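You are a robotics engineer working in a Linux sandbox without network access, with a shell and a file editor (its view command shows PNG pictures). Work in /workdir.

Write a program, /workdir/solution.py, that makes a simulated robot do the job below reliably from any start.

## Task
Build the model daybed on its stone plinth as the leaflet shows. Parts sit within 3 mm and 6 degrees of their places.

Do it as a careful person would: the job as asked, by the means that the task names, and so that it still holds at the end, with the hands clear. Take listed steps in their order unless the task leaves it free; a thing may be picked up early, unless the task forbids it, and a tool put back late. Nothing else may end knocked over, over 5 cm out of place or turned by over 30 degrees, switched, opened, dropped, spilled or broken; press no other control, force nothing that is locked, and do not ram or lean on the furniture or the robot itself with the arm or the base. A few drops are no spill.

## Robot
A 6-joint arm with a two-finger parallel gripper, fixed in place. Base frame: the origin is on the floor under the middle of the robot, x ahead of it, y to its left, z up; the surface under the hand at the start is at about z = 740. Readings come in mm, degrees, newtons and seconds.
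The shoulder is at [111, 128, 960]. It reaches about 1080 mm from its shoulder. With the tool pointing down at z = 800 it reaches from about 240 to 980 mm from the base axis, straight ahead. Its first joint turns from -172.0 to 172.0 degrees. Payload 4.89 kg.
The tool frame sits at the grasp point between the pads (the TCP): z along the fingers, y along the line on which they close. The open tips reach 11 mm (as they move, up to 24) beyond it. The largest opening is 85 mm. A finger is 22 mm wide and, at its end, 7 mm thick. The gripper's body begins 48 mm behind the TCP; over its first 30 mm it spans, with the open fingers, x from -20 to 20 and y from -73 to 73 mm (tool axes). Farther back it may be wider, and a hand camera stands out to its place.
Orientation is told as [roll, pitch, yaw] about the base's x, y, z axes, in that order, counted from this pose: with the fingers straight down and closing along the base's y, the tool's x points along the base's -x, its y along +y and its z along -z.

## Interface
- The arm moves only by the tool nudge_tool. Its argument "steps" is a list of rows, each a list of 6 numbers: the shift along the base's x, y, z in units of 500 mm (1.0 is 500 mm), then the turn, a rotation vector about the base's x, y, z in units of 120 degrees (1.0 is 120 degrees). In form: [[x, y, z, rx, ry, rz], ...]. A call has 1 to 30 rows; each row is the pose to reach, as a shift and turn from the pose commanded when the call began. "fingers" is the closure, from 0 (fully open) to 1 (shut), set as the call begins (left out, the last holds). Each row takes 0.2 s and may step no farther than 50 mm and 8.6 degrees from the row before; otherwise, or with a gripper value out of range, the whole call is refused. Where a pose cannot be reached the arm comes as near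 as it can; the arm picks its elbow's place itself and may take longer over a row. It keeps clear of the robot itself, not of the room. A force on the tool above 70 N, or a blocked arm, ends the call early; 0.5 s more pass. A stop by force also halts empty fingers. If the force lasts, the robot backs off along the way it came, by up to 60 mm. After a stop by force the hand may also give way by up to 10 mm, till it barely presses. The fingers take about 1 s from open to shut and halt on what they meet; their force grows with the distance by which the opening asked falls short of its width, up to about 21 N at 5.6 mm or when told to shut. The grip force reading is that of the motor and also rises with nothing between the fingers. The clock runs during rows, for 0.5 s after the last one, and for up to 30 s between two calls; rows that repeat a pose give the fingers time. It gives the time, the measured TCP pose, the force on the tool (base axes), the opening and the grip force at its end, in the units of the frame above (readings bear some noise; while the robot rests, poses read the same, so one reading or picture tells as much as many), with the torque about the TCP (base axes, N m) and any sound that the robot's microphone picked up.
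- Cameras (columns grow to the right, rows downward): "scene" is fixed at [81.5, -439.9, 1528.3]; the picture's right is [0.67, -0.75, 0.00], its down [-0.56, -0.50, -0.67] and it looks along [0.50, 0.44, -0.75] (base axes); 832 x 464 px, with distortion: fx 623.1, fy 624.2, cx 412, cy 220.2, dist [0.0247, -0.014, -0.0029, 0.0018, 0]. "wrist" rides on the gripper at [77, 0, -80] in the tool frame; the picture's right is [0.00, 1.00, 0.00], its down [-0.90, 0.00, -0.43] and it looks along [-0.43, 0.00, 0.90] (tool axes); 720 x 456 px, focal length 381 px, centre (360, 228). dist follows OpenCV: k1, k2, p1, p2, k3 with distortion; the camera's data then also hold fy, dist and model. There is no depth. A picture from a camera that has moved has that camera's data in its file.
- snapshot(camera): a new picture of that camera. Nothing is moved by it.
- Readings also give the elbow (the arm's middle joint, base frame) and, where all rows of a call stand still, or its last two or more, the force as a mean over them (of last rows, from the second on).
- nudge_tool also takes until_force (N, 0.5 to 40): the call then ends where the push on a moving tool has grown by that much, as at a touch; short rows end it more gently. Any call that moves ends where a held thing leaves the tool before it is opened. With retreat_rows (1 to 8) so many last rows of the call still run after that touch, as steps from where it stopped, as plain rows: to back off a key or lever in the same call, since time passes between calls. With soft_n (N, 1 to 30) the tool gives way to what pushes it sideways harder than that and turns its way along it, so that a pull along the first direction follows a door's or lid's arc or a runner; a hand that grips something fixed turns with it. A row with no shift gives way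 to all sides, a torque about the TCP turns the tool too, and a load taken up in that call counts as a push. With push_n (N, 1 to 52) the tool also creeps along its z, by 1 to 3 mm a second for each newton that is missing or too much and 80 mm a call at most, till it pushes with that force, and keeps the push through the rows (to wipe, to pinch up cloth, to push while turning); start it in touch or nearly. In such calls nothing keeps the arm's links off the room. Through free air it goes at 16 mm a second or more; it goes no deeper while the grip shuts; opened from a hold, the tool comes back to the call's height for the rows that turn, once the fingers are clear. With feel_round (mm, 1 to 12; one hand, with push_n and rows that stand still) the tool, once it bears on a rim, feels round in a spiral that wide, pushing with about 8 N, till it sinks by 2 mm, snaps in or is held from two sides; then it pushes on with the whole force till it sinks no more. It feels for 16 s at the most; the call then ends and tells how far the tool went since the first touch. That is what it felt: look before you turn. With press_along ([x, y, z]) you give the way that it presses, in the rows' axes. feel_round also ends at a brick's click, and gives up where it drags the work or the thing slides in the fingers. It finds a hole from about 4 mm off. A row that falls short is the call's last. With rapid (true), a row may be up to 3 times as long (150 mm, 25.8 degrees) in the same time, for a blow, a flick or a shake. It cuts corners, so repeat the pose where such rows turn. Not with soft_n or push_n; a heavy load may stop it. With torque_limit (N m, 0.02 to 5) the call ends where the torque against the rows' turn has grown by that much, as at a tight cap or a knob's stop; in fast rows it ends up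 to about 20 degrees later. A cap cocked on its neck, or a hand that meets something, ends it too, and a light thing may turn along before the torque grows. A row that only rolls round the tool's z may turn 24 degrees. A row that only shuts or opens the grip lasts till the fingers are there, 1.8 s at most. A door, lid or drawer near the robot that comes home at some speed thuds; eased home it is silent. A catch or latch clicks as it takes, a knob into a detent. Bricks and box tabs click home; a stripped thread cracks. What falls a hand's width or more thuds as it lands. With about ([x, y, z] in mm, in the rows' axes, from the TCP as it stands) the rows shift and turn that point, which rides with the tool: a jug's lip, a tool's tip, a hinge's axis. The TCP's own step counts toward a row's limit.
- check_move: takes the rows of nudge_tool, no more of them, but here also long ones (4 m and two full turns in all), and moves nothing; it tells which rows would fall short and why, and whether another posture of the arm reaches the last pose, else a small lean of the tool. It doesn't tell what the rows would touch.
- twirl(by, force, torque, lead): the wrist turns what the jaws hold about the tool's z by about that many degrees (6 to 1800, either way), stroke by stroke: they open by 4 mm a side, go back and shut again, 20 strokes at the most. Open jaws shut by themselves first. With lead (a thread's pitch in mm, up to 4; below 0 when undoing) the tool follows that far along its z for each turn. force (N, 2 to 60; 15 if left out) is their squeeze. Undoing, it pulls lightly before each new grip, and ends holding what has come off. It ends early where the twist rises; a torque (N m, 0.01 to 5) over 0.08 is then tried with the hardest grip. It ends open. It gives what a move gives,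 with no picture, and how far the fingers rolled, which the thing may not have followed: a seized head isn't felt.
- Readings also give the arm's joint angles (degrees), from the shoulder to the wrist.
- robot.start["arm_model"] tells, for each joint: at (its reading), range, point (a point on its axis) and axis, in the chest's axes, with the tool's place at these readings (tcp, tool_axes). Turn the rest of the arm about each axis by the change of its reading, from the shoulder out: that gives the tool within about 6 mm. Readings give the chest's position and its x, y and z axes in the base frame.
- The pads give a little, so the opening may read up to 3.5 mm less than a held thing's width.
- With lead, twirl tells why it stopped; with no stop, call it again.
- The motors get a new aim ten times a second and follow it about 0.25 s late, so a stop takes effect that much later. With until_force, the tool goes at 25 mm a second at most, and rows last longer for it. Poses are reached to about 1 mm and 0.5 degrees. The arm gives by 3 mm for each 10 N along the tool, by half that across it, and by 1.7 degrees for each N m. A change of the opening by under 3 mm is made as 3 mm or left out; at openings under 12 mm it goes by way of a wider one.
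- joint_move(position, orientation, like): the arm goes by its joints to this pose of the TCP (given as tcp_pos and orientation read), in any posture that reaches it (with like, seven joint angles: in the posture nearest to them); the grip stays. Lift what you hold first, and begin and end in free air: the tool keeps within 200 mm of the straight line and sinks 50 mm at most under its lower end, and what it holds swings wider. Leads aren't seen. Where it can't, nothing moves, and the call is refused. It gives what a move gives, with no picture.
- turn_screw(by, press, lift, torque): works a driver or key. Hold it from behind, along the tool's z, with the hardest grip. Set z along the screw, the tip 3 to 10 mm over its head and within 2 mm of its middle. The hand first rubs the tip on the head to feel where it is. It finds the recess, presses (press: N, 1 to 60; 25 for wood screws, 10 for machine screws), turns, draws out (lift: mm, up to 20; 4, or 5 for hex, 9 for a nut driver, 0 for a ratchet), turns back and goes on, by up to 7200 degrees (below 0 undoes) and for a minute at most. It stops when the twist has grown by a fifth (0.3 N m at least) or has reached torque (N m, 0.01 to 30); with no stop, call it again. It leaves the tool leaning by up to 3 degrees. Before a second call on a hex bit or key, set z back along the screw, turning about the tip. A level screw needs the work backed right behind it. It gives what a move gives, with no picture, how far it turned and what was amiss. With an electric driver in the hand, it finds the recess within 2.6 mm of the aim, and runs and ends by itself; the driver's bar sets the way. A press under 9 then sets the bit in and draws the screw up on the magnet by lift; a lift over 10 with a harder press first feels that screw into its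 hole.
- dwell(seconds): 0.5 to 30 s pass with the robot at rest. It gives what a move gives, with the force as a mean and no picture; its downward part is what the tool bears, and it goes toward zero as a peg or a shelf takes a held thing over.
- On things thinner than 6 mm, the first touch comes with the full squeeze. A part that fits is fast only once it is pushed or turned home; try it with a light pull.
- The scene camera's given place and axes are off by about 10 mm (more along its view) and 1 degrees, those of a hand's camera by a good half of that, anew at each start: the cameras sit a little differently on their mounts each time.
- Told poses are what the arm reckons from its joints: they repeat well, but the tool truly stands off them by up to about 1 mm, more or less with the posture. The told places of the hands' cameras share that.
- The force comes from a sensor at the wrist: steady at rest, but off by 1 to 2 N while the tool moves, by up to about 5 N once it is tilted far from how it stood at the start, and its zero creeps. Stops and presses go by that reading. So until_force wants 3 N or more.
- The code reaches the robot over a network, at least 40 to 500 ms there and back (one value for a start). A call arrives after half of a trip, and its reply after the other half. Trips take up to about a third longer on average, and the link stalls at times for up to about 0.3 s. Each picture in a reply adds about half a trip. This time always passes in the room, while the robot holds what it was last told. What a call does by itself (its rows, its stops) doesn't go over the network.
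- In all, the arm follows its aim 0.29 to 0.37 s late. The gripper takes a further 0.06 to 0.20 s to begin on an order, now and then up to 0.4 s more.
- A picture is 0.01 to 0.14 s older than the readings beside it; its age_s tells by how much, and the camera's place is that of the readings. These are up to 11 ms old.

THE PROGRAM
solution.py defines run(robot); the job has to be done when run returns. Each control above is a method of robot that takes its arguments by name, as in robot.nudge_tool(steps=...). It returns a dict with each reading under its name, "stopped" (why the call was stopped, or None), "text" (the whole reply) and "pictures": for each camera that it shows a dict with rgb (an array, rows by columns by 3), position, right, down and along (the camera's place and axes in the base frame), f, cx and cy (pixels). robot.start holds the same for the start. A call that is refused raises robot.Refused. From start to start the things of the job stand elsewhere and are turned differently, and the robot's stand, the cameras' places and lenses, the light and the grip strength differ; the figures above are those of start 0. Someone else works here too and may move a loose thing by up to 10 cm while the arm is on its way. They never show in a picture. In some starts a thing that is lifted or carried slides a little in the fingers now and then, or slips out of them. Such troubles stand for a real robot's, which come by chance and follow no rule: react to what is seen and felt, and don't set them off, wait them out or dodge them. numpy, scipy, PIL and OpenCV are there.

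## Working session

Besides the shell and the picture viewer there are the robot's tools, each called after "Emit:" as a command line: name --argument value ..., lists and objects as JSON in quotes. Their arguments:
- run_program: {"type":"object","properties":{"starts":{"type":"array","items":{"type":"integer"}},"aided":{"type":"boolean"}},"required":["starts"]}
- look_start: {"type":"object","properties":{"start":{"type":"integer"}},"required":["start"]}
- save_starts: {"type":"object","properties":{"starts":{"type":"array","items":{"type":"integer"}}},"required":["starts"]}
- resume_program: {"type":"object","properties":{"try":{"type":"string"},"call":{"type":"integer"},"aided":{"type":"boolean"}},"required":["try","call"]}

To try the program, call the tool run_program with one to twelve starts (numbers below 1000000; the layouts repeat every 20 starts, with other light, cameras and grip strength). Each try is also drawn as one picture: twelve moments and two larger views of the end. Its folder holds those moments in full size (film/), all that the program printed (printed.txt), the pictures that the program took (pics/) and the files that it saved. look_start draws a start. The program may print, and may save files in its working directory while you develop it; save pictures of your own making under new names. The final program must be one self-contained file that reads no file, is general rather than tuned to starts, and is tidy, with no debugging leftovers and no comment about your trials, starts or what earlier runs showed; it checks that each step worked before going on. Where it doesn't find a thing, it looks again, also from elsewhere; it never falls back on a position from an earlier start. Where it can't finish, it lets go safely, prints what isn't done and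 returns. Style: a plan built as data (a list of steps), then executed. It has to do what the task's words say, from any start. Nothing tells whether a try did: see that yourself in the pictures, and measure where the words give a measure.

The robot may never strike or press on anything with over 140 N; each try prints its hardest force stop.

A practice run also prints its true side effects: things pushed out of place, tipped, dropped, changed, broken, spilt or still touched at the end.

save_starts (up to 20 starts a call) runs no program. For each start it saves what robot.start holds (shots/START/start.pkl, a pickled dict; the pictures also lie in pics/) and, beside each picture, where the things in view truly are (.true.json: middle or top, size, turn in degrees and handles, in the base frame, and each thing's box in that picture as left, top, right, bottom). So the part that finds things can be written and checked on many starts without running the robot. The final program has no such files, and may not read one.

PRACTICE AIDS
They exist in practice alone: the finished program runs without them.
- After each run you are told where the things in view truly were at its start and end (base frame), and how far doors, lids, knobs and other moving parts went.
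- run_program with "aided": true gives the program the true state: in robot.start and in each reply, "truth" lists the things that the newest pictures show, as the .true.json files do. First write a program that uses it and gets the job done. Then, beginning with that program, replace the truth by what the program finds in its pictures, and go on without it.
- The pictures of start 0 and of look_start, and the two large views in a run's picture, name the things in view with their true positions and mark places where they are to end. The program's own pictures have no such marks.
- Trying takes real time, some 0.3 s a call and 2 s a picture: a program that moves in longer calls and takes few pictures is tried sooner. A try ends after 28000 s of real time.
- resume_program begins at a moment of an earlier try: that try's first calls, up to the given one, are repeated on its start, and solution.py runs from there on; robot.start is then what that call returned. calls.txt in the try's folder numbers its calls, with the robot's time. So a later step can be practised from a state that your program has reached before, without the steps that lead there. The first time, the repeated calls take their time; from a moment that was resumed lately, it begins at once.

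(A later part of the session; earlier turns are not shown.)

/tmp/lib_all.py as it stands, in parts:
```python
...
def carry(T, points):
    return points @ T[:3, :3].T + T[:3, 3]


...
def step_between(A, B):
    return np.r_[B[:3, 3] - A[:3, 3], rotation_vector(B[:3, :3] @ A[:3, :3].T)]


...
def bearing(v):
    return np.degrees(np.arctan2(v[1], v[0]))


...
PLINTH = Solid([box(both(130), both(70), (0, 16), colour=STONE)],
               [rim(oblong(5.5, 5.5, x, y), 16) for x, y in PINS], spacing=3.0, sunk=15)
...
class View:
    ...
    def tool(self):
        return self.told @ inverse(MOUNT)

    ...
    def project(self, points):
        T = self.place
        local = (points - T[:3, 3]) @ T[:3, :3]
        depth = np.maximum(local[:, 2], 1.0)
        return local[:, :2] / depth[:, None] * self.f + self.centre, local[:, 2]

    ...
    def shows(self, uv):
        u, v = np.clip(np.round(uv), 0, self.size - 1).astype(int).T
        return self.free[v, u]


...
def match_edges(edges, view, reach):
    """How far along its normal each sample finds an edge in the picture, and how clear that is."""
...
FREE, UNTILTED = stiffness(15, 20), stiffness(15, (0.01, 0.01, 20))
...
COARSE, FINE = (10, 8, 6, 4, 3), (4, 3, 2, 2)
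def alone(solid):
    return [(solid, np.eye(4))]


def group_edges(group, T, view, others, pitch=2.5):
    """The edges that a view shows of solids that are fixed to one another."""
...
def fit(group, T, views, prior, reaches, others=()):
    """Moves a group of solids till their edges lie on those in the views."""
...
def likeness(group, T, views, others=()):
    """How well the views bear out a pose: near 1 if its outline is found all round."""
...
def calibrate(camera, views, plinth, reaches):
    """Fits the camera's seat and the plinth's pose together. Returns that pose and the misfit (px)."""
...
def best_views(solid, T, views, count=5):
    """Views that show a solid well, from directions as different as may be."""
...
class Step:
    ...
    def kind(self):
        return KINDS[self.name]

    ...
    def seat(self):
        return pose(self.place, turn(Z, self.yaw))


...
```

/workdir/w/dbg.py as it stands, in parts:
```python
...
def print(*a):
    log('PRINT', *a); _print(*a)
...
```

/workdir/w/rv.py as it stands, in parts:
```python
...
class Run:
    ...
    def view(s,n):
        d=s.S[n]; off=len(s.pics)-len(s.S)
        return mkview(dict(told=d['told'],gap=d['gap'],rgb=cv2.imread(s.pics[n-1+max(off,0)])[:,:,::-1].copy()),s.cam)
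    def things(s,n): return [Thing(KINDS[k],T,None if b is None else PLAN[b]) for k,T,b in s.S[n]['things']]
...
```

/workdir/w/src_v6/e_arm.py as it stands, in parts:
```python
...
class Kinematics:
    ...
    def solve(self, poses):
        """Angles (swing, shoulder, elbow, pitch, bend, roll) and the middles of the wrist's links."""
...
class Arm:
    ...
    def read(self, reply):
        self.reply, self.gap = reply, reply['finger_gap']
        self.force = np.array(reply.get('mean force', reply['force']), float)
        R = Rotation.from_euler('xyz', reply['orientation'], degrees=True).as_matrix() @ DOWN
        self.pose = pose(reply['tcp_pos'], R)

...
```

```bash
cd /workdir && awk '/STEP long/{f=1} f' runs/048_start169/log.txt | grep -v "^[a-z]" | grep "STEP\|took\| in \|inspect\|PRINT\|model\|check leg\|check.*apron\|lost\|park\|found" | head -64 | cut -c1-170; head -12 runs/048_start169/log.txt | cut -c1-200
```

```text
 311.6 #066 STEP long apron (0 -45.60 34) from [850.  33. 756.] cost 0.5 w18 tip[40, 0, 11] tilt 0/0 gaps 36/30 drop 0.0
 321.6 #067     took short -0.02 error [ 0.6  -0.49  0.08] gap 18.00 force [-0.49  0.61  0.32]
 331.6 #069     model [ 0.36  0.14 -0.23] 0.00 0.76
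 333.7 #070     model [ 0.09 -0.04 -0.11] 0.03 0.74
 335.6 #071     model [-0.11  0.01 -0.07] 0.04 0.79
 337.6 #072     model [-0.02  0.04 -0.04] 0.08 0.74
 339.2 #073     model [-0.09  0.04 -0.01] 0.02 0.72
 342.1 #073   !stopped stopped in row 9: the force on the tool changed by as much as was asked; the commanded pose now lies on the row's line, as far along as the tool go
 342.1 #073     in short 3.84 force [-0.6  0.8  1.5] at [-0.14 -0.19  3.95  0.15 -0.12  0.23]
 345.0 #075     model [ 0.44  0.03 -0.04] 0.08 0.78
 346.9 #076     model [-0.18  0.05 -0.  ] 0.01 0.79
 349.8 #076     in short -0.52 force [-1.3  0.8  4.5] at [ 0.57 -0.26 -1.77 -0.34 -0.11 -0.18]
 353.5 #077     model [ 0.38 -0.04 -0.2 ] 0.15 0.78
 353.5 #077     inspect [ 0.19  0.07 -1.55  0.18 -0.16 -0.09] 0.89 0.95
 353.5 #077 STEP long apron (0 45.60 34) from [800.  33. 756.] cost 0.5 w18 tip[40, 0, 11] tilt 0/0 gaps 36/30 drop 0.0
 365.0 #078     took short 0.11 error [ 0.34 -0.24  0.11] gap 18.00 force [-0.1   0.48  0.08]
 374.9 #080     model [-1.26  0.07 -0.04] 0.14 0.63
 376.6 #081     model [-0.28  0.21 -0.01] 0.02 0.61
 378.6 #082     model [-0.14 -0.21  0.01] 0.06 0.64
 381.5 #082     in short -0.70 force [0.1 0.8 4. ] at [-0.05  0.   -1.56 -0.28  0.28  0.06]
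 384.5 #083     model [ 0.13 -0.01 -0.19] 0.10 0.69
 384.5 #083     inspect [-0.17 -0.58 -1.12 -0.09 -0.12  0.08] 0.83 0.92
 384.5 #083 STEP seat frame (0 0 56) from [700. 261. 746.] cost 0.2 w14 tip[0, 0, 2] tilt 0/0 gaps 32/26 drop 0.0
 393.8 #084     took short 0.84 error [-0.35  0.37  0.95] gap 13.90 force [0.02 0.35 0.6 ]
 400.4 #086     model [ 1.19 -0.32  0.21] 0.15 0.36
 402.6 #087     model [ 0.07 -0.67  0.1 ] 0.00 0.24
 402.6 #087 PRINT Trying again: the plinth is not where it was
 407.6 #087   !stopped stopped in row 13: the held thing left the tool; the commanded pose is now the measured one
 407.6 #087   !lost seat frame [702.69 247.49 845.5 ] goal [683.67  33.36 794.78] gap 0.00
 409.1 #087 PRINT Trying again: the seat frame is not in the fingers
 424.5 #091   found seat frame [706.01 221.07 757.08] -15 tilt 8 0.77
 424.5 #091   found yellow pad [728.63 367.33 746.  ] 2 tilt 0 0.68
 424.5 #091 STEP seat frame (0 0 56) from [706. 221. 757.] cost 0.4 w14 tip[0, 0, 2] tilt 8/0 gaps 32/26 drop 0.0
 439.5 #092     took short -0.22 error [ 0.01 -0.41 -0.12] gap 13.90 force [-0.11  0.04  0.  ]
 445.9 #094     model [ 0.12 -0.06  0.17] 0.01 0.36
 448.1 #095     model [ 1.41 -0.36 -0.06] 0.11 0.29
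 448.1 #095 PRINT Trying again: the plinth is not where it was
 458.6 #096   !stopped stopped in row 7: the force on the tool changed by as much as was asked; the commanded pose now lies on the row's line, as far along as the tool go
 489.3 #102     model [-0.12  0.36 -0.07] 0.06 0.69
 489.3 #102 STEP seat frame (0 0 56) from [705. 221. 757.] cost 0.5 w14 tip[0, 0, 2] tilt 9/0 gaps 32/26 drop 0.0
 497.9 #103     took short 0.63 error [-0.44 -0.15  0.57] gap 13.90 force [-0.29  0.2   1.03]
 503.9 #105     model [-0.09 -0.06  0.18] 0.05 0.40
 506.1 #106     model [ 0.07 -0.39  0.06] 0.01 0.26
 506.1 #106 PRINT Trying again: the plinth is not where it was
 516.3 #107   !stopped stopped in row 7: the force on the tool changed by as much as was asked; the commanded pose now lies on the row's line, as far along as the tool go
 545.5 #113     model [ 0.11 -0.09 -0.07] 0.06 0.68
 545.5 #113 STEP seat frame (0 0 56) from [705. 221. 757.] cost 0.4 w14 tip[0, 0, 2] tilt 8/0 gaps 32/26 drop 0.0
 554.3 #114     took short -0.44 error [ 0.14  0.48 -0.43] gap 13.90 force [-0.59  0.26  0.86]
 560.3 #116     model [0.13 0.27 0.22] 0.08 0.42
 562.5 #117     model [-0.11 -0.58  0.03] 0.05 0.27
 562.5 #117 PRINT Trying again: the plinth is not where it was
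 572.7 #118   !stopped stopped in row 7: the force on the tool changed by as much as was asked; the commanded pose now lies on the row's line, as far along as the tool go
 591.1 #122   found yellow pad [729.63 367.6  750.53] 2 tilt 20 0.66
 608.3 #124     model [-0.16 -0.12 -0.09] 0.06 0.68
 608.3 #124 STEP seat frame (0 0 56) from [706. 221. 757.] cost 0.4 w14 tip[0, 0, 2] tilt 8/0 gaps 32/26 drop 0.0
 616.8 #125     took short -0.22 error [ 0.02 -0.09  0.08] gap 13.90 force [-0.63 -0.02  0.85]
 623.1 #127     model [0.02 0.1  0.13] 0.05 0.42
 625.2 #128     model [-0.03 -0.09  0.19] 0.01 0.32
 627.2 #129     model [-0.09 -0.77 -0.04] 0.01 0.25
 627.2 #129 PRINT Trying again: the plinth is not where it was
 638.7 #130   !stopped stopped in row 7: the force on the tool changed by as much as was asked; the commanded pose now lies on the row's line, as far along as the tool go
 669.9 #136     model [ 0.02 -0.02 -0.13] 0.08 0.69
 669.9 #136 STEP seat frame (0 0 56) from [705. 221. 757.] cost 0.4 w14 tip[0, 0, 2] tilt 8/0 gaps 32/26 drop 0.0
 679.8 #137     took short 0.31 error [ 0.18 -0.65  0.44] gap 13.90 force [-0.22  0.01  0.97]
  23.2 #008 plinth [684.7   33.04 739.49] 90.06 misfit 0.29 seat [-5.13 -0.23  6.97]
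  77.0 #028   found seat frame [700.29 261.31 746.  ] -2 tilt 0 0.90
  77.0 #028   found red pad [722.04 443.66 746.  ] 0 tilt 0 0.78
  77.0 #028   found yellow pad [728.3  367.49 746.  ] 2 tilt 0 0.81
  77.0 #028   found long apron [799.87  32.88 756.  ] 90 tilt 0 0.79
  77.0 #028   found long apron [849.64  32.97 756.  ] 90 tilt 0 0.75
  77.0 #028   found backrest [904.1   33.36 764.5 ] 90 tilt 0 0.73
  77.0 #028   found low table [ 536.91 -337.72  752.  ] 133 tilt 0 0.84
  77.0 #028   found short apron [ 951.71 -249.5   746.59] 95 tilt 63 0.90
  77.0 #028   found short apron [ 864.86 -191.98  760.3 ] 90 tilt 0 0.84
  77.0 #028   found armrest [ 654.88 -215.83  760.  ] 0 tilt 0 0.71
  77.0 #028   found armrest [ 654.87 -261.82  760.  ] 0 tilt 0 0.70
```

```bash
cd /workdir && head -32 runs/048_start170/log.txt | cut -c1-170; python3 w/rv.py 048_start169 86 87 -w 2; cp w/a.png w/b.png; python3 w/rv.py 048_start170 16 24 -w 2; python3 -c "
import cv2,numpy as np
cv2.imwrite('/workdir/w/a.png',np.vstack([cv2.imread('/workdir/w/b.png'),cv2.imread('/workdir/w/a.png')]))"
```

```text
  23.3 #008 plinth [518.18 143.37 740.25] 177.67 misfit 0.29 seat [2.52 1.3  1.94]
  95.8 #028   found seat frame [660.08 289.02 746.  ] -180 tilt 180 0.56
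  95.8 #028   found yellow pad [717.9  411.37 746.  ] 175 tilt 0 0.64
  95.8 #028   found low table [ 376.85 -288.67  752.  ] 58 tilt 0 0.61
  95.8 #028   found short apron [ 763.29 -270.02  752.07] 166 tilt 5 0.61
  95.8 #028   found short apron [ 730.58 -177.25  753.9 ] 100 tilt 0 0.45
  95.8 #028   found bolster [391.03  -1.45 747.25] 167 tilt 0 0.47
  95.8 #028   found cushion [ 661.63 -186.93  745.6 ] 11 tilt 0 0.50
  95.8 #028   found cushion [ 622.81 -284.12  745.6 ] 149 tilt 0 0.47
  95.8 #028   found leg [ 566.44 -280.52  770.5 ] 20 tilt 0 0.58
  95.8 #028   found leg [ 795.3  -140.27  773.99] 158 tilt 0 0.52
  95.8 #028   found leg [536.24  21.32 770.5 ] 52 tilt 0 0.48
  95.8 #028   combed red pad [538.21 201.3  764.81] 0 tilt 10 0.15
  95.8 #028   combed long apron [640.64 227.88 772.65] 0 tilt 17 0.14
  95.8 #028   combed backrest [540.95 216.89 767.75] 178 tilt 5 0.21
  95.8 #028   combed armrest [594.01 214.75 765.37] 178 tilt 12 0.29
  95.8 #028   combed bolster [587.72 225.86 781.13] -1 tilt 6 0.16
  95.8 #028   combed leg [622.79 210.86 767.04] -91 tilt 36 0.19
  95.8 #028   missing ['red pad', 'long apron', 'backrest', 'armrest', 'bolster', 'leg']
  95.8 #028   slow stock 125.23
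 139.9 #032     model [-0.01 -0.07 -0.05] 0.01 1.03
 139.9 #032   check seat frame [660.08 289.02 746.  ] [  0.88  -1.43 -11.84  -0.56 179.07   0.  ] 0.96
 139.9 #032   check bolster [391.03  -1.45 747.25] [-3.06  1.42  0.66 -0.    0.   -0.41] 0.57
 139.9 #032   check leg [536.24  21.32 770.5 ] [-1.42  0.56 -0.56 -0.   -0.    0.72] 0.84
 139.9 #032   found red pad [466.55 375.46 746.  ] 81 tilt 0 0.70
 139.9 #032   found long apron [699.52  80.57 756.  ] 89 tilt 0 0.93
 139.9 #032   combed long apron [658.14 217.73 754.85] 180 tilt 64 0.28
 139.9 #032   combed backrest [664.72 112.59 777.47] -82 tilt 12 0.26
 139.9 #032   combed armrest [661.38 104.66 778.85] -84 tilt 21 0.18
 139.9 #032   combed bolster [560.89 222.9  778.28] -2 tilt 20 0.11
 139.9 #032   combed leg [619.25 231.56 764.46] -90 tilt 30 0.24
 139.9 #032   missing ['long apron', 'backrest', 'armrest', 'bolster', 'leg']
```

View /workdir/w/a.png

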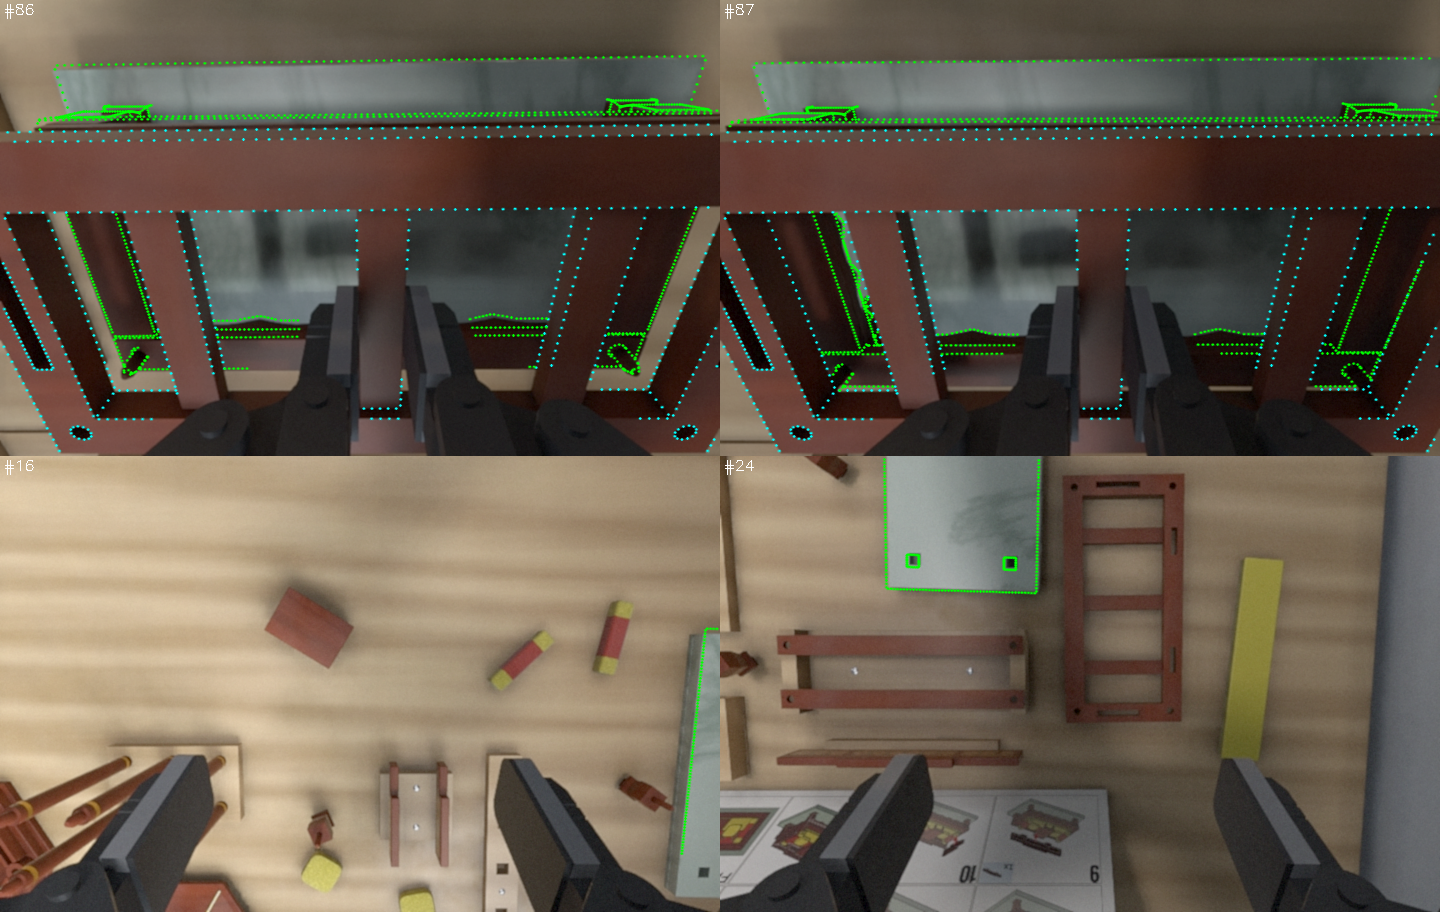

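```bash
cd /workdir && cat src/d_vision.py
```

```text
# ---------------------------------------------------------------- the hand's shape

def tip_reach(gap):
    """How far the finger tips stand beyond the TCP at an opening."""
    return np.sqrt(57.5 ** 2 - (gap / 2 - 5.5) ** 2) - 33.0


@functools.cache
def finger_pieces(gap):
    h, e = gap / 2, tip_reach(gap)
    knuckle = (np.interp(gap, (0, 25, 55, 85), (48, 57, 58, 59.5)),
               np.interp(gap, (0, 25, 55, 85), (-61.5, -66.6, -75, -84)))

    def link(side, a, b, radius, half):
        ends = [p for end in (a, b) for p in circle(radius, *end, sides=6)]
        return Piece([(x, side * y, z) for x in both(half) for y, z in ends], PLAIN)

    pieces = []
    for side in (-1, 1):
        pieces += [box(both(11), (side * h, side * (h + 7)), (e - 38, e), colour=PLAIN),
                   box(both(9), (side * (h + 7), side * (h + 13.5)), (e - 40, e - 5), colour=PLAIN),
                   link(side, (h + 8, e - 45), (h + 24, e - 49), 7.5, 15),
                   link(side, (h + 24, e - 49), knuckle, 7.5, 15),
                   link(side, (h + 8, e - 45), (13, -80), 7.0, 19.5)]
    return pieces


BODY = Solid([stack((oblong(22, 24), -46), (oblong(22, 44), -83), (oblong(35, 44), -96)),
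              stack((circle(51), -96), (circle(51), -290)),
              box((60, 106), both(21), (-116, -70)), box((-56, 70), both(18), (-122, -78))])


@functools.cache
def hand_skin(gap, spacing=2.0):
    """Points on the hand in the tool frame, closest at the finger tips."""
    pieces = finger_pieces(gap)
    tips, links = pieces[:2] + pieces[5:7], pieces[2:5] + pieces[7:]
    return np.vstack([Solid(tips).skin(spacing), Solid(links).skin(spacing + 4),
                      BODY.skin(spacing + 8)]).astype(np.float32)


# ---------------------------------------------------------------- pictures

MOUNT = pose((77, 0, -80), turn(Z, 90) @ turn(X, -25.46))


def chroma(rgb):
    smooth = cv2.GaussianBlur(rgb.astype(np.float32), (0, 0), 0.8) + 4
    log = np.log(smooth)
    return log[..., 0] - log[..., 1], log[..., 1] - log[..., 2], smooth[..., 0]


def table_chroma(rgb):
    """The table's tint in a picture: it stands for the camera's colour cast."""
    a, b, red = chroma(rgb)
    like = (a > 0.08) & (a < 0.42) & (b > 0.18) & (b < 0.5) & (b > 0.85 * a) & (red > 60)
    return (np.median(a[like]), np.median(b[like])) if like.sum() > 2000 else (0.22, 0.32)


def ramp(value, low, high):
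    return np.clip((value - low) / (high - low), 0, 1)


class Camera:
    """What is known of the hand camera: its true seat relative to the told one, and its tint."""

    def __init__(self, tint):
        self.seat, self.tint = np.eye(4), tint


class View:
    """A picture with its place, sorted into the colours of the kit."""

    distrust = 0.5  # of an outline that has its own colour beyond it

    def __init__(self, picture, camera, gap):
        axes = np.array([picture['right'], picture['down'], picture['along']]).T
        self.told = pose(picture['position'], Rotation.from_matrix(axes).as_matrix())
        self.camera, self.gap, self.rgb = camera, gap, picture['rgb']
        self.f = picture['f']
        self.centre = np.array([picture['cx'], picture['cy']]) - 0.5
        self.size = np.array(self.rgb.shape[1::-1])
        self.smooth = cv2.GaussianBlur(self.rgb.astype(np.float32), (0, 0), 0.6)
        a, b, red = chroma(self.rgb)
        a, b = a - camera.tint[0], b - camera.tint[1]
        self.colours = cv2.merge([
            ramp(a - 0.6 * b, 0.09, 0.2) * ramp(a, -0.02, 0.05),
            ramp(0.6 * b - a, 0.14, 0.24) * ramp(b, 0.08, 0.16),
            ramp(-a, 0.12, 0.18) * ramp(0.6 * b - a, 0.02, 0.06) * ramp(-b, 0, 0.1) * ramp(red, 25, 40),
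            ramp(-a, 0.06, 0.11) * ramp(-b, 0.14, 0.2)])
        self.mask_hand()

    @property
    def place(self):
        return self.told @ self.camera.seat

    @property
    def tool(self):
        return self.told @ inverse(MOUNT)

    def crowded(self):
        """This view, for a thing that is seen against others of its colour."""
        view = copy.copy(self)
        view.distrust = 0.0
        return view

    def project(self, points):
        T = self.place
        local = (points - T[:3, 3]) @ T[:3, :3]
        depth = np.maximum(local[:, 2], 1.0)
        return local[:, :2] / depth[:, None] * self.f + self.centre, local[:, 2]

    def blot(self, image, pieces, T, margin):
        """Zeroes the image where the pieces show, and a margin (px) around."""
        for piece in pieces:
            uv, depth = self.project(carry(T, piece.corners))
            if depth.min() > 5:
                outline = cv2.convexHull(np.round(np.clip(uv, -3000, 3000) * 8).astype(np.int32))
                cv2.fillConvexPoly(image, outline, 0, shift=3)
                cv2.polylines(image, [outline], True, 0, 2 * margin, shift=3)

    def mask_hand(self):
        free = np.pad(np.ones(self.size[::-1] - 6, np.uint8), 3)
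        self.blot(free, finger_pieces(round(self.gap)), self.tool, 5)
        self.free = free > 0

    def shows(self, uv):
        u, v = np.clip(np.round(uv), 0, self.size - 1).astype(int).T
        return self.free[v, u]


# ---------------------------------------------------------------- fitting models to pictures

CHANNEL = np.array([0, 0, 1, 2, -1])


@dataclass
class Edges:
    """The edge samples of a solid that a view shows; the normals of an outline point outward."""
    points: np.ndarray
    uv: np.ndarray
    normal: np.ndarray
    outline: np.ndarray
    rim: np.ndarray
    channel: np.ndarray


def seen_edges(solid, T, view, others=(), pitch=2.5):
    eye = view.place[:3, 3]
    local_eye = carry(inverse(T), eye)
    points, tangents, rounded, rims = solid.edge_samples()
    stride = max(1, int(pitch * np.linalg.norm(local_eye - solid.middle) / view.f / solid.spacing))
    index = np.arange(0, len(points), stride)
    uv, depth = view.project(carry(T, points[index]))
    index = index[view.shows(uv) & (depth > 20)]
    across = np.cross(tangents[index], unit(local_eye - points[index]))
    index = index[np.linalg.norm(across, axis=1) > 0.3]
    if len(index) < 4:
        return None
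    index = index[~solid.hits(points[index], local_eye).any(0)]
    for other, place in others:
        if len(index):
            back = inverse(place)
            index = index[~other.hits(carry(back @ T, points[index]), carry(back, eye)).any(0)]
    if len(index) < 4:
        return None
    p = points[index]
    across = unit(np.cross(tangents[index], local_eye - p))
    ahead, behind = (solid.hits(p + s * across, local_eye, through=True) for s in (0.25, -0.25))
    outline = (ahead.any(0) != behind.any(0)) & ~rims[index]
    across[ahead.any(0) & outline] *= -1
    channel = CHANNEL[solid.colours[(ahead | behind).argmax(0)]]
    world = carry(T, p)
    uv = view.project(world)[0]
    run = unit(view.project(carry(T, p + 0.2 * tangents[index]))[0] - uv)
    normal = np.c_[-run[:, 1], run[:, 0]]
    normal *= np.sign(((view.project(carry(T, p + 0.2 * across))[0] - uv) * normal).sum(1))[:, None]
    keep = outline | ~rounded[index]
    return Edges(world[keep], uv[keep], normal[keep], outline[keep], rims[index][keep], channel[keep])


def profiles(image, edges, steps):
    grid = (edges.uv[:, None] + steps[None, :, None] * edges.normal[:, None]).astype(np.float32)
    return cv2.remap(image, grid[..., 0], grid[..., 1], cv2.INTER_LINEAR,
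                     borderMode=cv2.BORDER_REPLICATE)


def match_edges(edges, view, reach):
    """How far along its normal each sample finds an edge in the picture, and how clear that is."""
    pace = 0.5 if reach < 6 else 1.0
    pad = int(2 / pace)
    n = int(np.ceil(reach / pace))
    steps = np.arange(-n - pad, n + pad + 1) * pace
    rows = np.arange(len(edges.uv))
    shade = profiles(view.smooth, edges, steps)
    k = int(1 / pace)
    change = np.linalg.norm(shade[:, 2 * k:] - shade[:, :-2 * k], axis=2)
    change = change[:, pad - k - 1:change.shape[1] - (pad - k - 1)]
    level = np.linalg.norm(shade[:, 2 * pad:] + shade[:, :-2 * pad], axis=2) / 2
    before, here, after = change[:, :-2], change[:, 1:-1], change[:, 2:]
    contrast = here / (level + 40)
    clear = (here >= before) * (here > after) * ramp(contrast, 0.03, 0.14)
    own = profiles(view.colours, edges, steps)[rows, :, np.maximum(edges.channel, 0)]
    inside, outside = own[:, :-2 * pad], own[:, 2 * pad:]
    coloured = (edges.outline & (edges.channel >= 0))[:, None]
    if reach < 6:
        clear *= np.where(coloured, (0.25 + 0.75 * inside) * (1 - view.distrust * outside), 0.6)
    else:
        clear *= np.where(coloured, inside * (1 - outside), 0.3 * edges.rim[:, None])
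    steps = steps[pad:-pad]
    best = (clear * (1 + contrast) * np.exp(-(steps / reach) ** 2)).argmax(1)
    a, b, c = before[rows, best], here[rows, best], after[rows, best]
    found = steps[best] + pace * np.clip(0.5 * (a - c) / np.minimum(a - 2 * b + c, -1e-6), -0.5, 0.5)
    return found, clear[rows, best] * view.shows(edges.uv + found[:, None] * edges.normal)


def pull(edges, view):
    """How each sample's place along its normal changes as its point moves (px per mm)."""
    T = view.place
    local = (edges.points - T[:3, 3]) @ T[:3, :3]
    scaled = edges.normal * view.f / local[:, 2:]
    return np.c_[scaled, -(scaled * local[:, :2]).sum(1) / local[:, 2]] @ T[:3, :3].T


def solve(J, found, weight, scale, prior, wanted):
    """A robust least-squares step; the prior pulls it toward the wanted one."""
    step = np.zeros(J.shape[1])
    for width in (2.0, 1.4, 1.0, 1.0):
        w = weight / (1 + ((found - J @ step) / (width * scale)) ** 2) ** 2
        information = (J * w[:, None]).T @ J
        step = np.linalg.solve(information + prior, J.T @ (w * found) + prior @ wanted)
    return step, information


def stiffness(shift, angle):
    """The prior for spreads along (mm) and about (degrees) the three axes."""
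    return np.diag(1 / np.r_[np.ones(3) * shift, np.radians(np.ones(3) * angle)] ** 2)


FREE, UNTILTED = stiffness(15, 20), stiffness(15, (0.01, 0.01, 20))
SLIDING = stiffness((15, 15, 0.3), (0.01, 0.01, 10))
SEATED = stiffness((4, 4, 1), (1, 1, 5))
COARSE, FINE = (10, 8, 6, 4, 3), (4, 3, 2, 2)


def alone(solid):
    return [(solid, np.eye(4))]


def group_edges(group, T, view, others, pitch=2.5):
    """The edges that a view shows of solids that are fixed to one another."""
    placed = [(solid, T @ local) for solid, local in group]
    found = [seen_edges(*member, view, [*others, *(m for m in placed if m is not member)], pitch)
             for member in placed]
    found = [vars(edges).values() for edges in found if edges is not None and len(edges.uv)]
    return Edges(*map(np.concatenate, zip(*found))) if found else None


def fit(group, T, views, prior, reaches, others=()):
    """Moves a group of solids till their edges lie on those in the views."""
    anchor = T
    for reach in reaches:
        rows = []
        for view in views:
            edges = group_edges(group, T, view, others, max(2.5, 0.6 * reach))
            if edges is not None:
                g = pull(edges, view)
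                found, clear = match_edges(edges, view, reach)
                rows.append((np.c_[g, np.cross(edges.points - T[:3, 3], g)], found,
                             clear * min(1, 60 / len(clear))))
        if not rows:
            break
        J, found, weight = (np.concatenate(column) for column in zip(*rows))
        step, _ = solve(J, found, weight * 3 / reach, 0.45 * reach, prior, step_between(T, anchor))
        T = stepped(T, step)
    return T


def likeness(group, T, views, others=()):
    """How well the views bear out a pose: near 1 if its outline is found all round."""
    found, total = 0.0, 1e-6
    for view in views:
        edges = group_edges(group, T, view, others)
        if edges is not None:
            offset, clear = match_edges(edges, view, 2)
            clear = clear * ramp(-np.abs(offset), -2.0, -0.6)
            outer = edges.outline & (edges.channel >= 0)
            found += clear[outer].sum() + 0.5 * (clear[~outer] / 0.6 - 0.4).sum()
            total += outer.sum() + 0.15 * (~outer).sum()
    return found / total


def refit(group, poses, views, prior, others=()):
    """The likeliest pose near some given ones, and its likeness; a fit near the first one is favoured."""
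    tried = [fit(group, poses[0], views, prior, FINE, others)]
    tried += [fit(group, T, views, prior, COARSE + FINE, others) for T in poses]
    scores = np.array([likeness(group, T, views, others) for T in tried])
    best = np.argmax(scores + 0.03 * (np.arange(len(tried)) == 0))
    return tried[best], scores[best]


def calibrate(camera, views, plinth, reaches):
    """Fits the camera's seat and the plinth's pose together. Returns that pose and the misfit (px)."""
    prior = np.diag(np.r_[np.diag(stiffness(30, (0.3, 0.3, 30))), np.diag(stiffness(10, 2))])
    for reach in reaches:
        rows = []
        for view in views:
            edges = seen_edges(PLINTH, plinth, view)
            if edges is not None:
                C, g = view.place, pull(edges, view)
                own, local = g @ C[:3, :3], carry(inverse(C), edges.points)
                J = np.c_[g, np.cross(edges.points - plinth[:3, 3], g), -own, -np.cross(local, own)]
                rows.append((J, *match_edges(edges, view, reach)))
        J, found, weight = (np.concatenate(column) for column in zip(*rows))
        step, _ = solve(J, found, weight * 2 / reach ** 2, 0.45 * reach, prior, np.zeros(12))
        plinth = stepped(plinth, step[:6])
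        camera.seat = camera.seat @ pose(step[6:9], rotation(step[9:]))
        for view in views:
            view.mask_hand()
    return plinth, np.sqrt(np.average((found - J @ step) ** 2, weights=weight + 1e-9))
```

```bash
cd /workdir && cat src/e_arm.py | sed -n 70,151p; cat > w/t44.py <<'E'
import sys; A=sys.argv[1:]; sys.argv=sys.argv[:1]
exec(open('/workdir/w/rv.py').read().split("if __name__")[0])
R=Run(A[0]); G=Run(A[1]); things=G.things(29); pl=R.S[29]['plinth']
group=[(PLINTH,pl)]+[t.placed for t in things]
print(R.cam.seat[:3,3], np.degrees(step_between(np.eye(4),R.cam.seat)[3:]))
for n in range(1,33):
    v=R.view(n); sharp=cv2.Laplacian(v.smooth[:250,:,1],-1).std()
    rows=[]
    for reach in (6,):
        e=group_edges(group,np.eye(4),v,())
        if e is None: break
        found,clear=match_edges(e,v,reach-.5)
        c=(e.uv-v.centre)/v.f
        J=np.c_[e.normal,(e.normal*c).sum(1),e.normal[:,1]*c[:,0]-e.normal[:,0]*c[:,1]]
        st,_=solve(J,found,clear,2,np.eye(4)*1e-2,np.zeros(4))
        print(n,'n',len(found),'shift px',st[:2].round(1),'scale %.2f%% roll %.2f'%(st[2]/v.f*100,np.degrees(st[3]/v.f)),'like %.2f'%likeness(group,np.eye(4),[v]),'sharp %.2f'%sharp, v.tool[:3,3].round(), round(bearing(v.tool[:3,0])))
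E
python3 w/t44.py 048_start170 042_start150
```

```text
def upright(p, yaw, tilt=0.0):
    """A tool pose whose camera looks toward the yaw; a tilt leans the fingers that way too."""
    return pose(p, turn(Z, yaw) @ turn(Y, -tilt) @ DOWN)


def straight(A, B, pace=46.0, swing=7.8):
    step = step_between(A, B)
    n = int(np.ceil(max(np.linalg.norm(step[:3]) / pace, np.degrees(np.linalg.norm(step[3:])) / swing, 1)))
    return [stepped(A, step * (i + 1) / n) for i in range(n)]


class Arm:
    """Sends poses to the robot and keeps its last readings."""

    def __init__(self, robot):
        self.robot, self.kin = robot, Kinematics(robot.start)
        self.read(robot.start)
        self.aim, self.opening = self.pose, self.gap
        self.camera = Camera(table_chroma(robot.start['pictures']['wrist']['rgb']))
        self.biases = []

    def read(self, reply):
        self.reply, self.gap = reply, reply['finger_gap']
        self.force = np.array(reply.get('mean force', reply['force']), float)
        R = Rotation.from_euler('xyz', reply['orientation'], degrees=True).as_matrix() @ DOWN
        self.pose = pose(reply['tcp_pos'], R)

    def follow(self, poses, opening=None, **options):
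        """Goes through the poses. False if a call was stopped or fell short."""
        if opening is not None:
            self.opening = float(np.clip(opening, 0, 85.3))
            options['fingers'] = 1 - self.opening / 85.3
        for first in range(0, len(poses), 30):
            batch = poses[first:first + 30]
            steps = [step_between(self.aim, T) for T in batch]
            rows = [[*map(float, s[:3] / 500), *map(float, np.degrees(s[3:]) / 120)] for s in steps]
            self.read(self.robot.nudge_tool(steps=rows, **options))
            self.aim = batch[-1]
            distance, angle = apart(self.pose, self.aim)
            if self.reply['stopped'] or distance > 4 + GIVE * np.linalg.norm(self.force) or angle > 2:
                if 'until_force' not in options: log('  !short', distance, angle, self.reply['text'][-200:])  #DBG
                self.aim = self.pose
                return False
        return True

    def line(self, T, pace=46.0, rest=0, **options):
        return self.follow(straight(self.aim, T, pace) + [T] * rest, **options)

    def swing(self, A, B):
        """Poses on an arc round the robot from A to B; the wrist rolls the way that its joint allows."""
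        rolls = self.kin.solve(np.array([A, B]))[0]
        first, last = yaw_of(A), yaw_of(B)
        last += 360 * np.round((first + np.diff(rolls[:, 0] - rolls[:, 5])[0] - last) / 360)
        lean = np.degrees(np.arccos(np.clip(A[:3, 2] @ B[:3, 2], -1, 1)))
        a, b = (np.array([np.hypot(*T[:2, 3]), bearing(T[:3, 3]), T[2, 3]]) for T in (A, B))
        length = np.linalg.norm((b - a) * (1, np.radians(max(a[0], b[0])), 1))
        n = int(np.ceil(max(length / 46, np.hypot(last - first, 1.2 * lean) / 7.0, 1)))
        poses = []
        for t in np.arange(1, n + 1) / n:
            axis, (radius, angle, height) = unit(A[:3, 2] * (1 - t) + B[:3, 2] * t), a + t * (b - a)
            poses.append(pose(radius * heading(angle) + height * Z,
                              leaning(axis) @ turn(Z, first + t * (last - first)) @ DOWN))
        return [T for pair in zip([A] + poses, poses) for T in straight(*pair, 48, 8.3)]

    def look(self):
        """A picture from the hand. Its told place is brought into the frame of the tool's readings."""
        view = View(self.robot.snapshot(camera='wrist')['pictures']['wrist'], self.camera, self.gap)
        bias = view.tool[:3, 3] - self.pose[:3, 3]
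        self.biases.append(bias)
        view.told = shifted(view.told, -(bias + np.mean(self.biases[-25:], axis=0)) / 2)
        view.mask_hand()
        return view


def aimed(point, distance, azimuth, elevation, seat=np.eye(4)):
    """The tool pose at which the camera looks at a point."""
    T = upright((0, 0, 0), azimuth, 90 - elevation - 25.46)
    camera = T @ MOUNT @ seat
    return shifted(T, point - distance * camera[:3, 2] - camera[:3, 3])


[2.52 1.3  1.94] [-0.2  -0.35 -0.08]
1 n 3517 shift px [-0.8  0.2] scale -0.09% roll 0.46 like 0.46 sharp 3.14 [ 508.   47. 1086.] -175
2 n 2738 shift px [-0.4 -0. ] scale 0.04% roll 0.46 like 0.49 sharp 3.08 [ 513.  143. 1018.] -164
3 n 1923 shift px [-0.5  0.5] scale -0.18% roll 0.39 like 0.54 sharp 2.64 [513. 181. 920.] 95
4 n 1845 shift px [0.1 1.1] scale 0.03% roll 0.43 like 0.35 sharp 2.61 [532. 127. 903.] 136
5 n 3184 shift px [-0.8  0.3] scale 0.06% roll 0.43 like 0.50 sharp 2.75 [427. 118. 920.] -164
6 n 1059 shift px [-0.5 -0. ] scale 0.01% roll 0.33 like 0.54 sharp 2.70 [539. 161. 891.] -145
7 n 2139 shift px [-0.8  0. ] scale 0.07% roll 0.41 like 0.43 sharp 2.62 [530.  93. 917.] -74
8 n 1716 shift px [-0.1 -0.6] scale 0.03% roll 0.39 like 0.43 sharp 2.79 [500. 158. 903.] -45
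9 n 3400 shift px [-0.1  0. ] scale -0.04% roll 0.46 like 0.46 sharp 3.79 [ 639.   88. 1021.] 155
10 n 3048 shift px [ 0.1 -0.1] scale -0.05% roll 0.54 like 0.43 sharp 3.26 [ 646.  179. 1020.] -165
11 n 2723 shift px [ 0.2 -0.1] scale -0.15% roll 0.53 like 0.52 sharp 3.22 [ 611.  238. 1020.] -135
12 n 873 shift px [-0.8 -0.9] scale 0.14% roll 0.51 like 0.22 sharp 2.23 [ 448.  416. 1017.] 180
13 n 1518 shift px [-1.  -0.2] scale 0.04% roll 0.44 like 0.42 sharp 2.28 [ 446.  250. 1016.] 179
14 n 1483 shift px [-0.7  0.3] scale 0.07% roll 0.49 like 0.36 sharp 2.15 [ 444.   86. 1016.] 179
15 n 1799 shift px [-1.   0.7] scale -0.11% roll 0.44 like 0.35 sharp 2.27 [ 443.  -79. 1016.] 179
16 n 1846 shift px [-1.1  1.4] scale -0.05% roll 0.37 like 0.32 sharp 2.21 [ 441. -244. 1017.] 179
17 n 2627 shift px [-0.6  1.3] scale -0.05% roll 0.44 like 0.33 sharp 3.88 [ 591. -246. 1016.] 180
18 n 3571 shift px [-0.5  0.7] scale -0.03% roll 0.47 like 0.42 sharp 3.60 [ 592.  -81. 1017.] 179
19 n 3501 shift px [-0.6  0.1] scale -0.03% roll 0.47 like 0.48 sharp 3.58 [ 594.   84. 1017.] 179
20 n 2664 shift px [-0.3 -0.3] scale -0.02% roll 0.44 like 0.54 sharp 2.58 [ 596.  250. 1016.] 179
21 n 1701 shift px [-0.4 -0.9] scale 0.24% roll 0.49 like 0.28 sharp 2.66 [ 598.  413. 1016.] 179
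22 n 1001 shift px [ 0.2 -0.4] scale 0.38% roll 0.62 like 0.11 sharp 2.72 [ 793.  412. 1006.] 180
23 n 2022 shift px [-0.4 -0.9] scale 0.13% roll 0.54 like 0.31 sharp 2.83 [ 709.  413. 1016.] 179
24 n 2621 shift px [ 0.1 -0.6] scale -0.10% roll 0.47 like 0.38 sharp 3.10 [ 746.  247. 1017.] 179
25 n 3614 shift px [-0.2 -0.1] scale 0.08% roll 0.52 like 0.39 sharp 3.98 [ 744.   83. 1016.] 179
26 n 3255 shift px [0.1 0.6] scale 0.04% roll 0.49 like 0.38 sharp 4.36 [ 743.  -82. 1016.] 179
27 n 2429 shift px [-0.   0.9] scale -0.07% roll 0.49 like 0.42 sharp 4.88 [ 740. -247. 1017.] 179
28 n 1462 shift px [0.2 0.6] scale -0.21% roll 0.54 like 0.27 sharp 4.87 [ 823. -249. 1014.] 179
29 n 2495 shift px [-0.1  0.2] scale -0.01% roll 0.46 like 0.47 sharp 2.53 [511. 154. 965.] 125
30 n 1691 shift px [-0.6 -0. ] scale 0.04% roll 0.46 like 0.51 sharp 2.79 [539. 149. 962.] -165
31 n 2516 shift px [-0.6 -0.3] scale -0.10% roll 0.40 like 0.55 sharp 2.76 [518. 131. 963.] -94
32 n 3097 shift px [-0.8  0.2] scale -0.01% roll 0.45 like 0.50 sharp 3.29 [447. 124. 950.] -165
```

```bash
cd /workdir && cat > w/t45.py <<'E'
import sys; A=sys.argv[1:]; sys.argv=sys.argv[:1]
exec(open('/workdir/w/rv.py').read().split("if __name__")[0])
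def quality(things,views):
    out=[]
    for t in things:
        vs=best_views(*t.placed,views)
        if len(vs)>=3:
            T=fit(alone(t.kind.solid),t.pose,vs,UNTILTED,FINE); out.append(likeness(alone(t.kind.solid),T,vs))
    return np.mean(out)
for d in sorted(sum((glob.glob('/workdir/runs/'+a) for a in A),[])):
    name=os.path.basename(d)
    if not os.path.exists(d+'/state.pkl'): continue
    R=Run(name); n0=min(n for n in R.S if R.S[n]['things']); pl=R.S[n0]['plinth']; things=R.things(n0)
    nc=min(n for n in R.S if R.S[n]['plinth'] is not None)
    cal=[R.view(n) for n in range(nc-7,nc)]; sv=[R.view(n) for n in range(nc,n0)]
    s0=R.cam.seat.copy(); q0=quality(things,sv)
    wide=[v for v in sv if v.shows(v.project(carry(pl,PLINTH.corners))[0]).mean()>0.3]
    p2,mis=calibrate(R.cam,cal+wide,pl,(4,3,2,2))
    q1=quality(things,sv)
    print(name,len(wide),len(things),'yaw %.2f %.2f'%(bearing(pl[:3,0]),bearing(p2[:3,0])),'dseat',step_between(s0,R.cam.seat)*(1,1,1,57.3,57.3,57.3),'misfit %.2f quality %.2f -> %.2f'%(mis,q0,q1),flush=True)
E
(timeout 550 python3 w/t45.py '048*' '047*' '044*' > /tmp/a.txt & timeout 550 python3 w/t45.py '043*' '042_start14[2-5]' > /tmp/b.txt; wait); cat /tmp/a.txt /tmp/b.txt
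```

```text
044_start158 13 19 yaw -64.14 -64.16 dseat [-0.02 -0.16  0.08 -0.03  0.01  0.01] misfit 0.22 quality 0.87 -> 0.87
047_start163 12 19 yaw -91.85 -91.67 dseat [-0.22 -0.49  0.11 -0.1   0.05 -0.16] misfit 0.25 quality 0.85 -> 0.88
048_start164 13 19 yaw -91.06 -91.13 dseat [-0.38 -0.42 -0.01 -0.08  0.08  0.09] misfit 0.25 quality 0.80 -> 0.81
048_start165 13 19 yaw -89.61 -89.61 dseat [-0.4   0.09  0.02  0.02  0.08  0.02] misfit 0.24 quality 0.84 -> 0.84
048_start166 13 19 yaw -91.65 -91.46 dseat [-0.05  0.11  0.13  0.03  0.01 -0.19] misfit 0.25 quality 0.83 -> 0.86
048_start167 12 19 yaw -135.11 -135.09 dseat [-0.13 -0.28  0.02 -0.06  0.03 -0.01] misfit 0.25 quality 0.87 -> 0.87
048_start168 11 18 yaw 130.16 129.81 dseat [ 0.   -0.11 -0.06 -0.04  0.    0.37] misfit 0.37 quality 0.68 -> 0.77
048_start169 12 19 yaw -89.94 -89.98 dseat [-0.01 -0.1  -0.12 -0.02  0.    0.04] misfit 0.30 quality 0.77 -> 0.77
048_start170 15 11 yaw 177.67 178.32 dseat [-0.53  0.01 -0.07  0.    0.13 -0.65] misfit 0.34 quality 0.54 -> 0.81
048_start171 15 19 yaw 16.61 16.86 dseat [ 0.2  -0.3   0.04 -0.06 -0.03 -0.26] misfit 0.28 quality 0.78 -> 0.83
048_start178 13 19 yaw -64.38 -64.21 dseat [-0.33 -0.01  0.06 -0.    0.07 -0.17] misfit 0.27 quality 0.73 -> 0.75
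048_start179 12 19 yaw -89.61 -89.63 dseat [ 0.13 -0.15 -0.21 -0.04 -0.03  0.  ] misfit 0.30 quality 0.79 -> 0.79
042_start142 13 19 yaw -88.54 -88.47 dseat [-0.14 -0.2  -0.01 -0.04  0.03 -0.06] misfit 0.20 quality 0.90 -> 0.90
042_start143 13 19 yaw -91.46 -91.72 dseat [-0.13 -0.26  0.1  -0.04  0.02  0.26] misfit 0.22 quality 0.83 -> 0.90
042_start144 13 19 yaw -90.97 -91.09 dseat [-0.07 -0.07  0.07 -0.01  0.01  0.12] misfit 0.23 quality 0.84 -> 0.86
042_start145 13 19 yaw -89.68 -89.61 dseat [-0.23 -0.55  0.09 -0.11  0.05 -0.06] misfit 0.32 quality 0.86 -> 0.87
043_start153 11 19 yaw -1.93 -2.01 dseat [-0.55 -0.08  0.08 -0.01  0.11  0.1 ] misfit 0.23 quality 0.84 -> 0.85
043_start154 11 19 yaw -89.72 -89.60 dseat [-0.21 -0.55 -0.04 -0.12  0.05 -0.11] misfit 0.23 quality 0.89 -> 0.90
043_start155 13 19 yaw -174.72 -174.82 dseat [ 0.11 -0.04 -0.01 -0.01 -0.02  0.11] misfit 0.25 quality 0.86 -> 0.87
043_start156 13 19 yaw -92.38 -92.23 dseat [-0.15 -0.04  0.04 -0.01  0.03 -0.14] misfit 0.24 quality 0.88 -> 0.89
043_start157 12 19 yaw -88.45 -88.31 dseat [-0.63 -0.49 -0.12 -0.11  0.14 -0.13] misfit 0.26 quality 0.82 -> 0.85
043_start158 13 19 yaw -64.32 -64.16 dseat [-0.4  -0.25  0.14 -0.05  0.09 -0.15] misfit 0.21 quality 0.85 -> 0.87
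043_start159 13 19 yaw -89.38 -89.64 dseat [ 0.04 -0.11  0.22 -0.01 -0.01  0.27] misfit 0.24 quality 0.81 -> 0.89
043_start160 12 19 yaw -91.04 -91.22 dseat [-0.18 -0.2   0.05 -0.04  0.03  0.19] misfit 0.30 quality 0.73 -> 0.77
043_start161 14 19 yaw 25.80 25.95 dseat [ 0.14 -0.35 -0.12 -0.07 -0.02 -0.17] misfit 0.31 quality 0.75 -> 0.77
043_start162 13 19 yaw -88.95 -88.50 dseat [-0.13 -0.09  0.1  -0.02  0.03 -0.46] misfit 0.25 quality 0.67 -> 0.86
```

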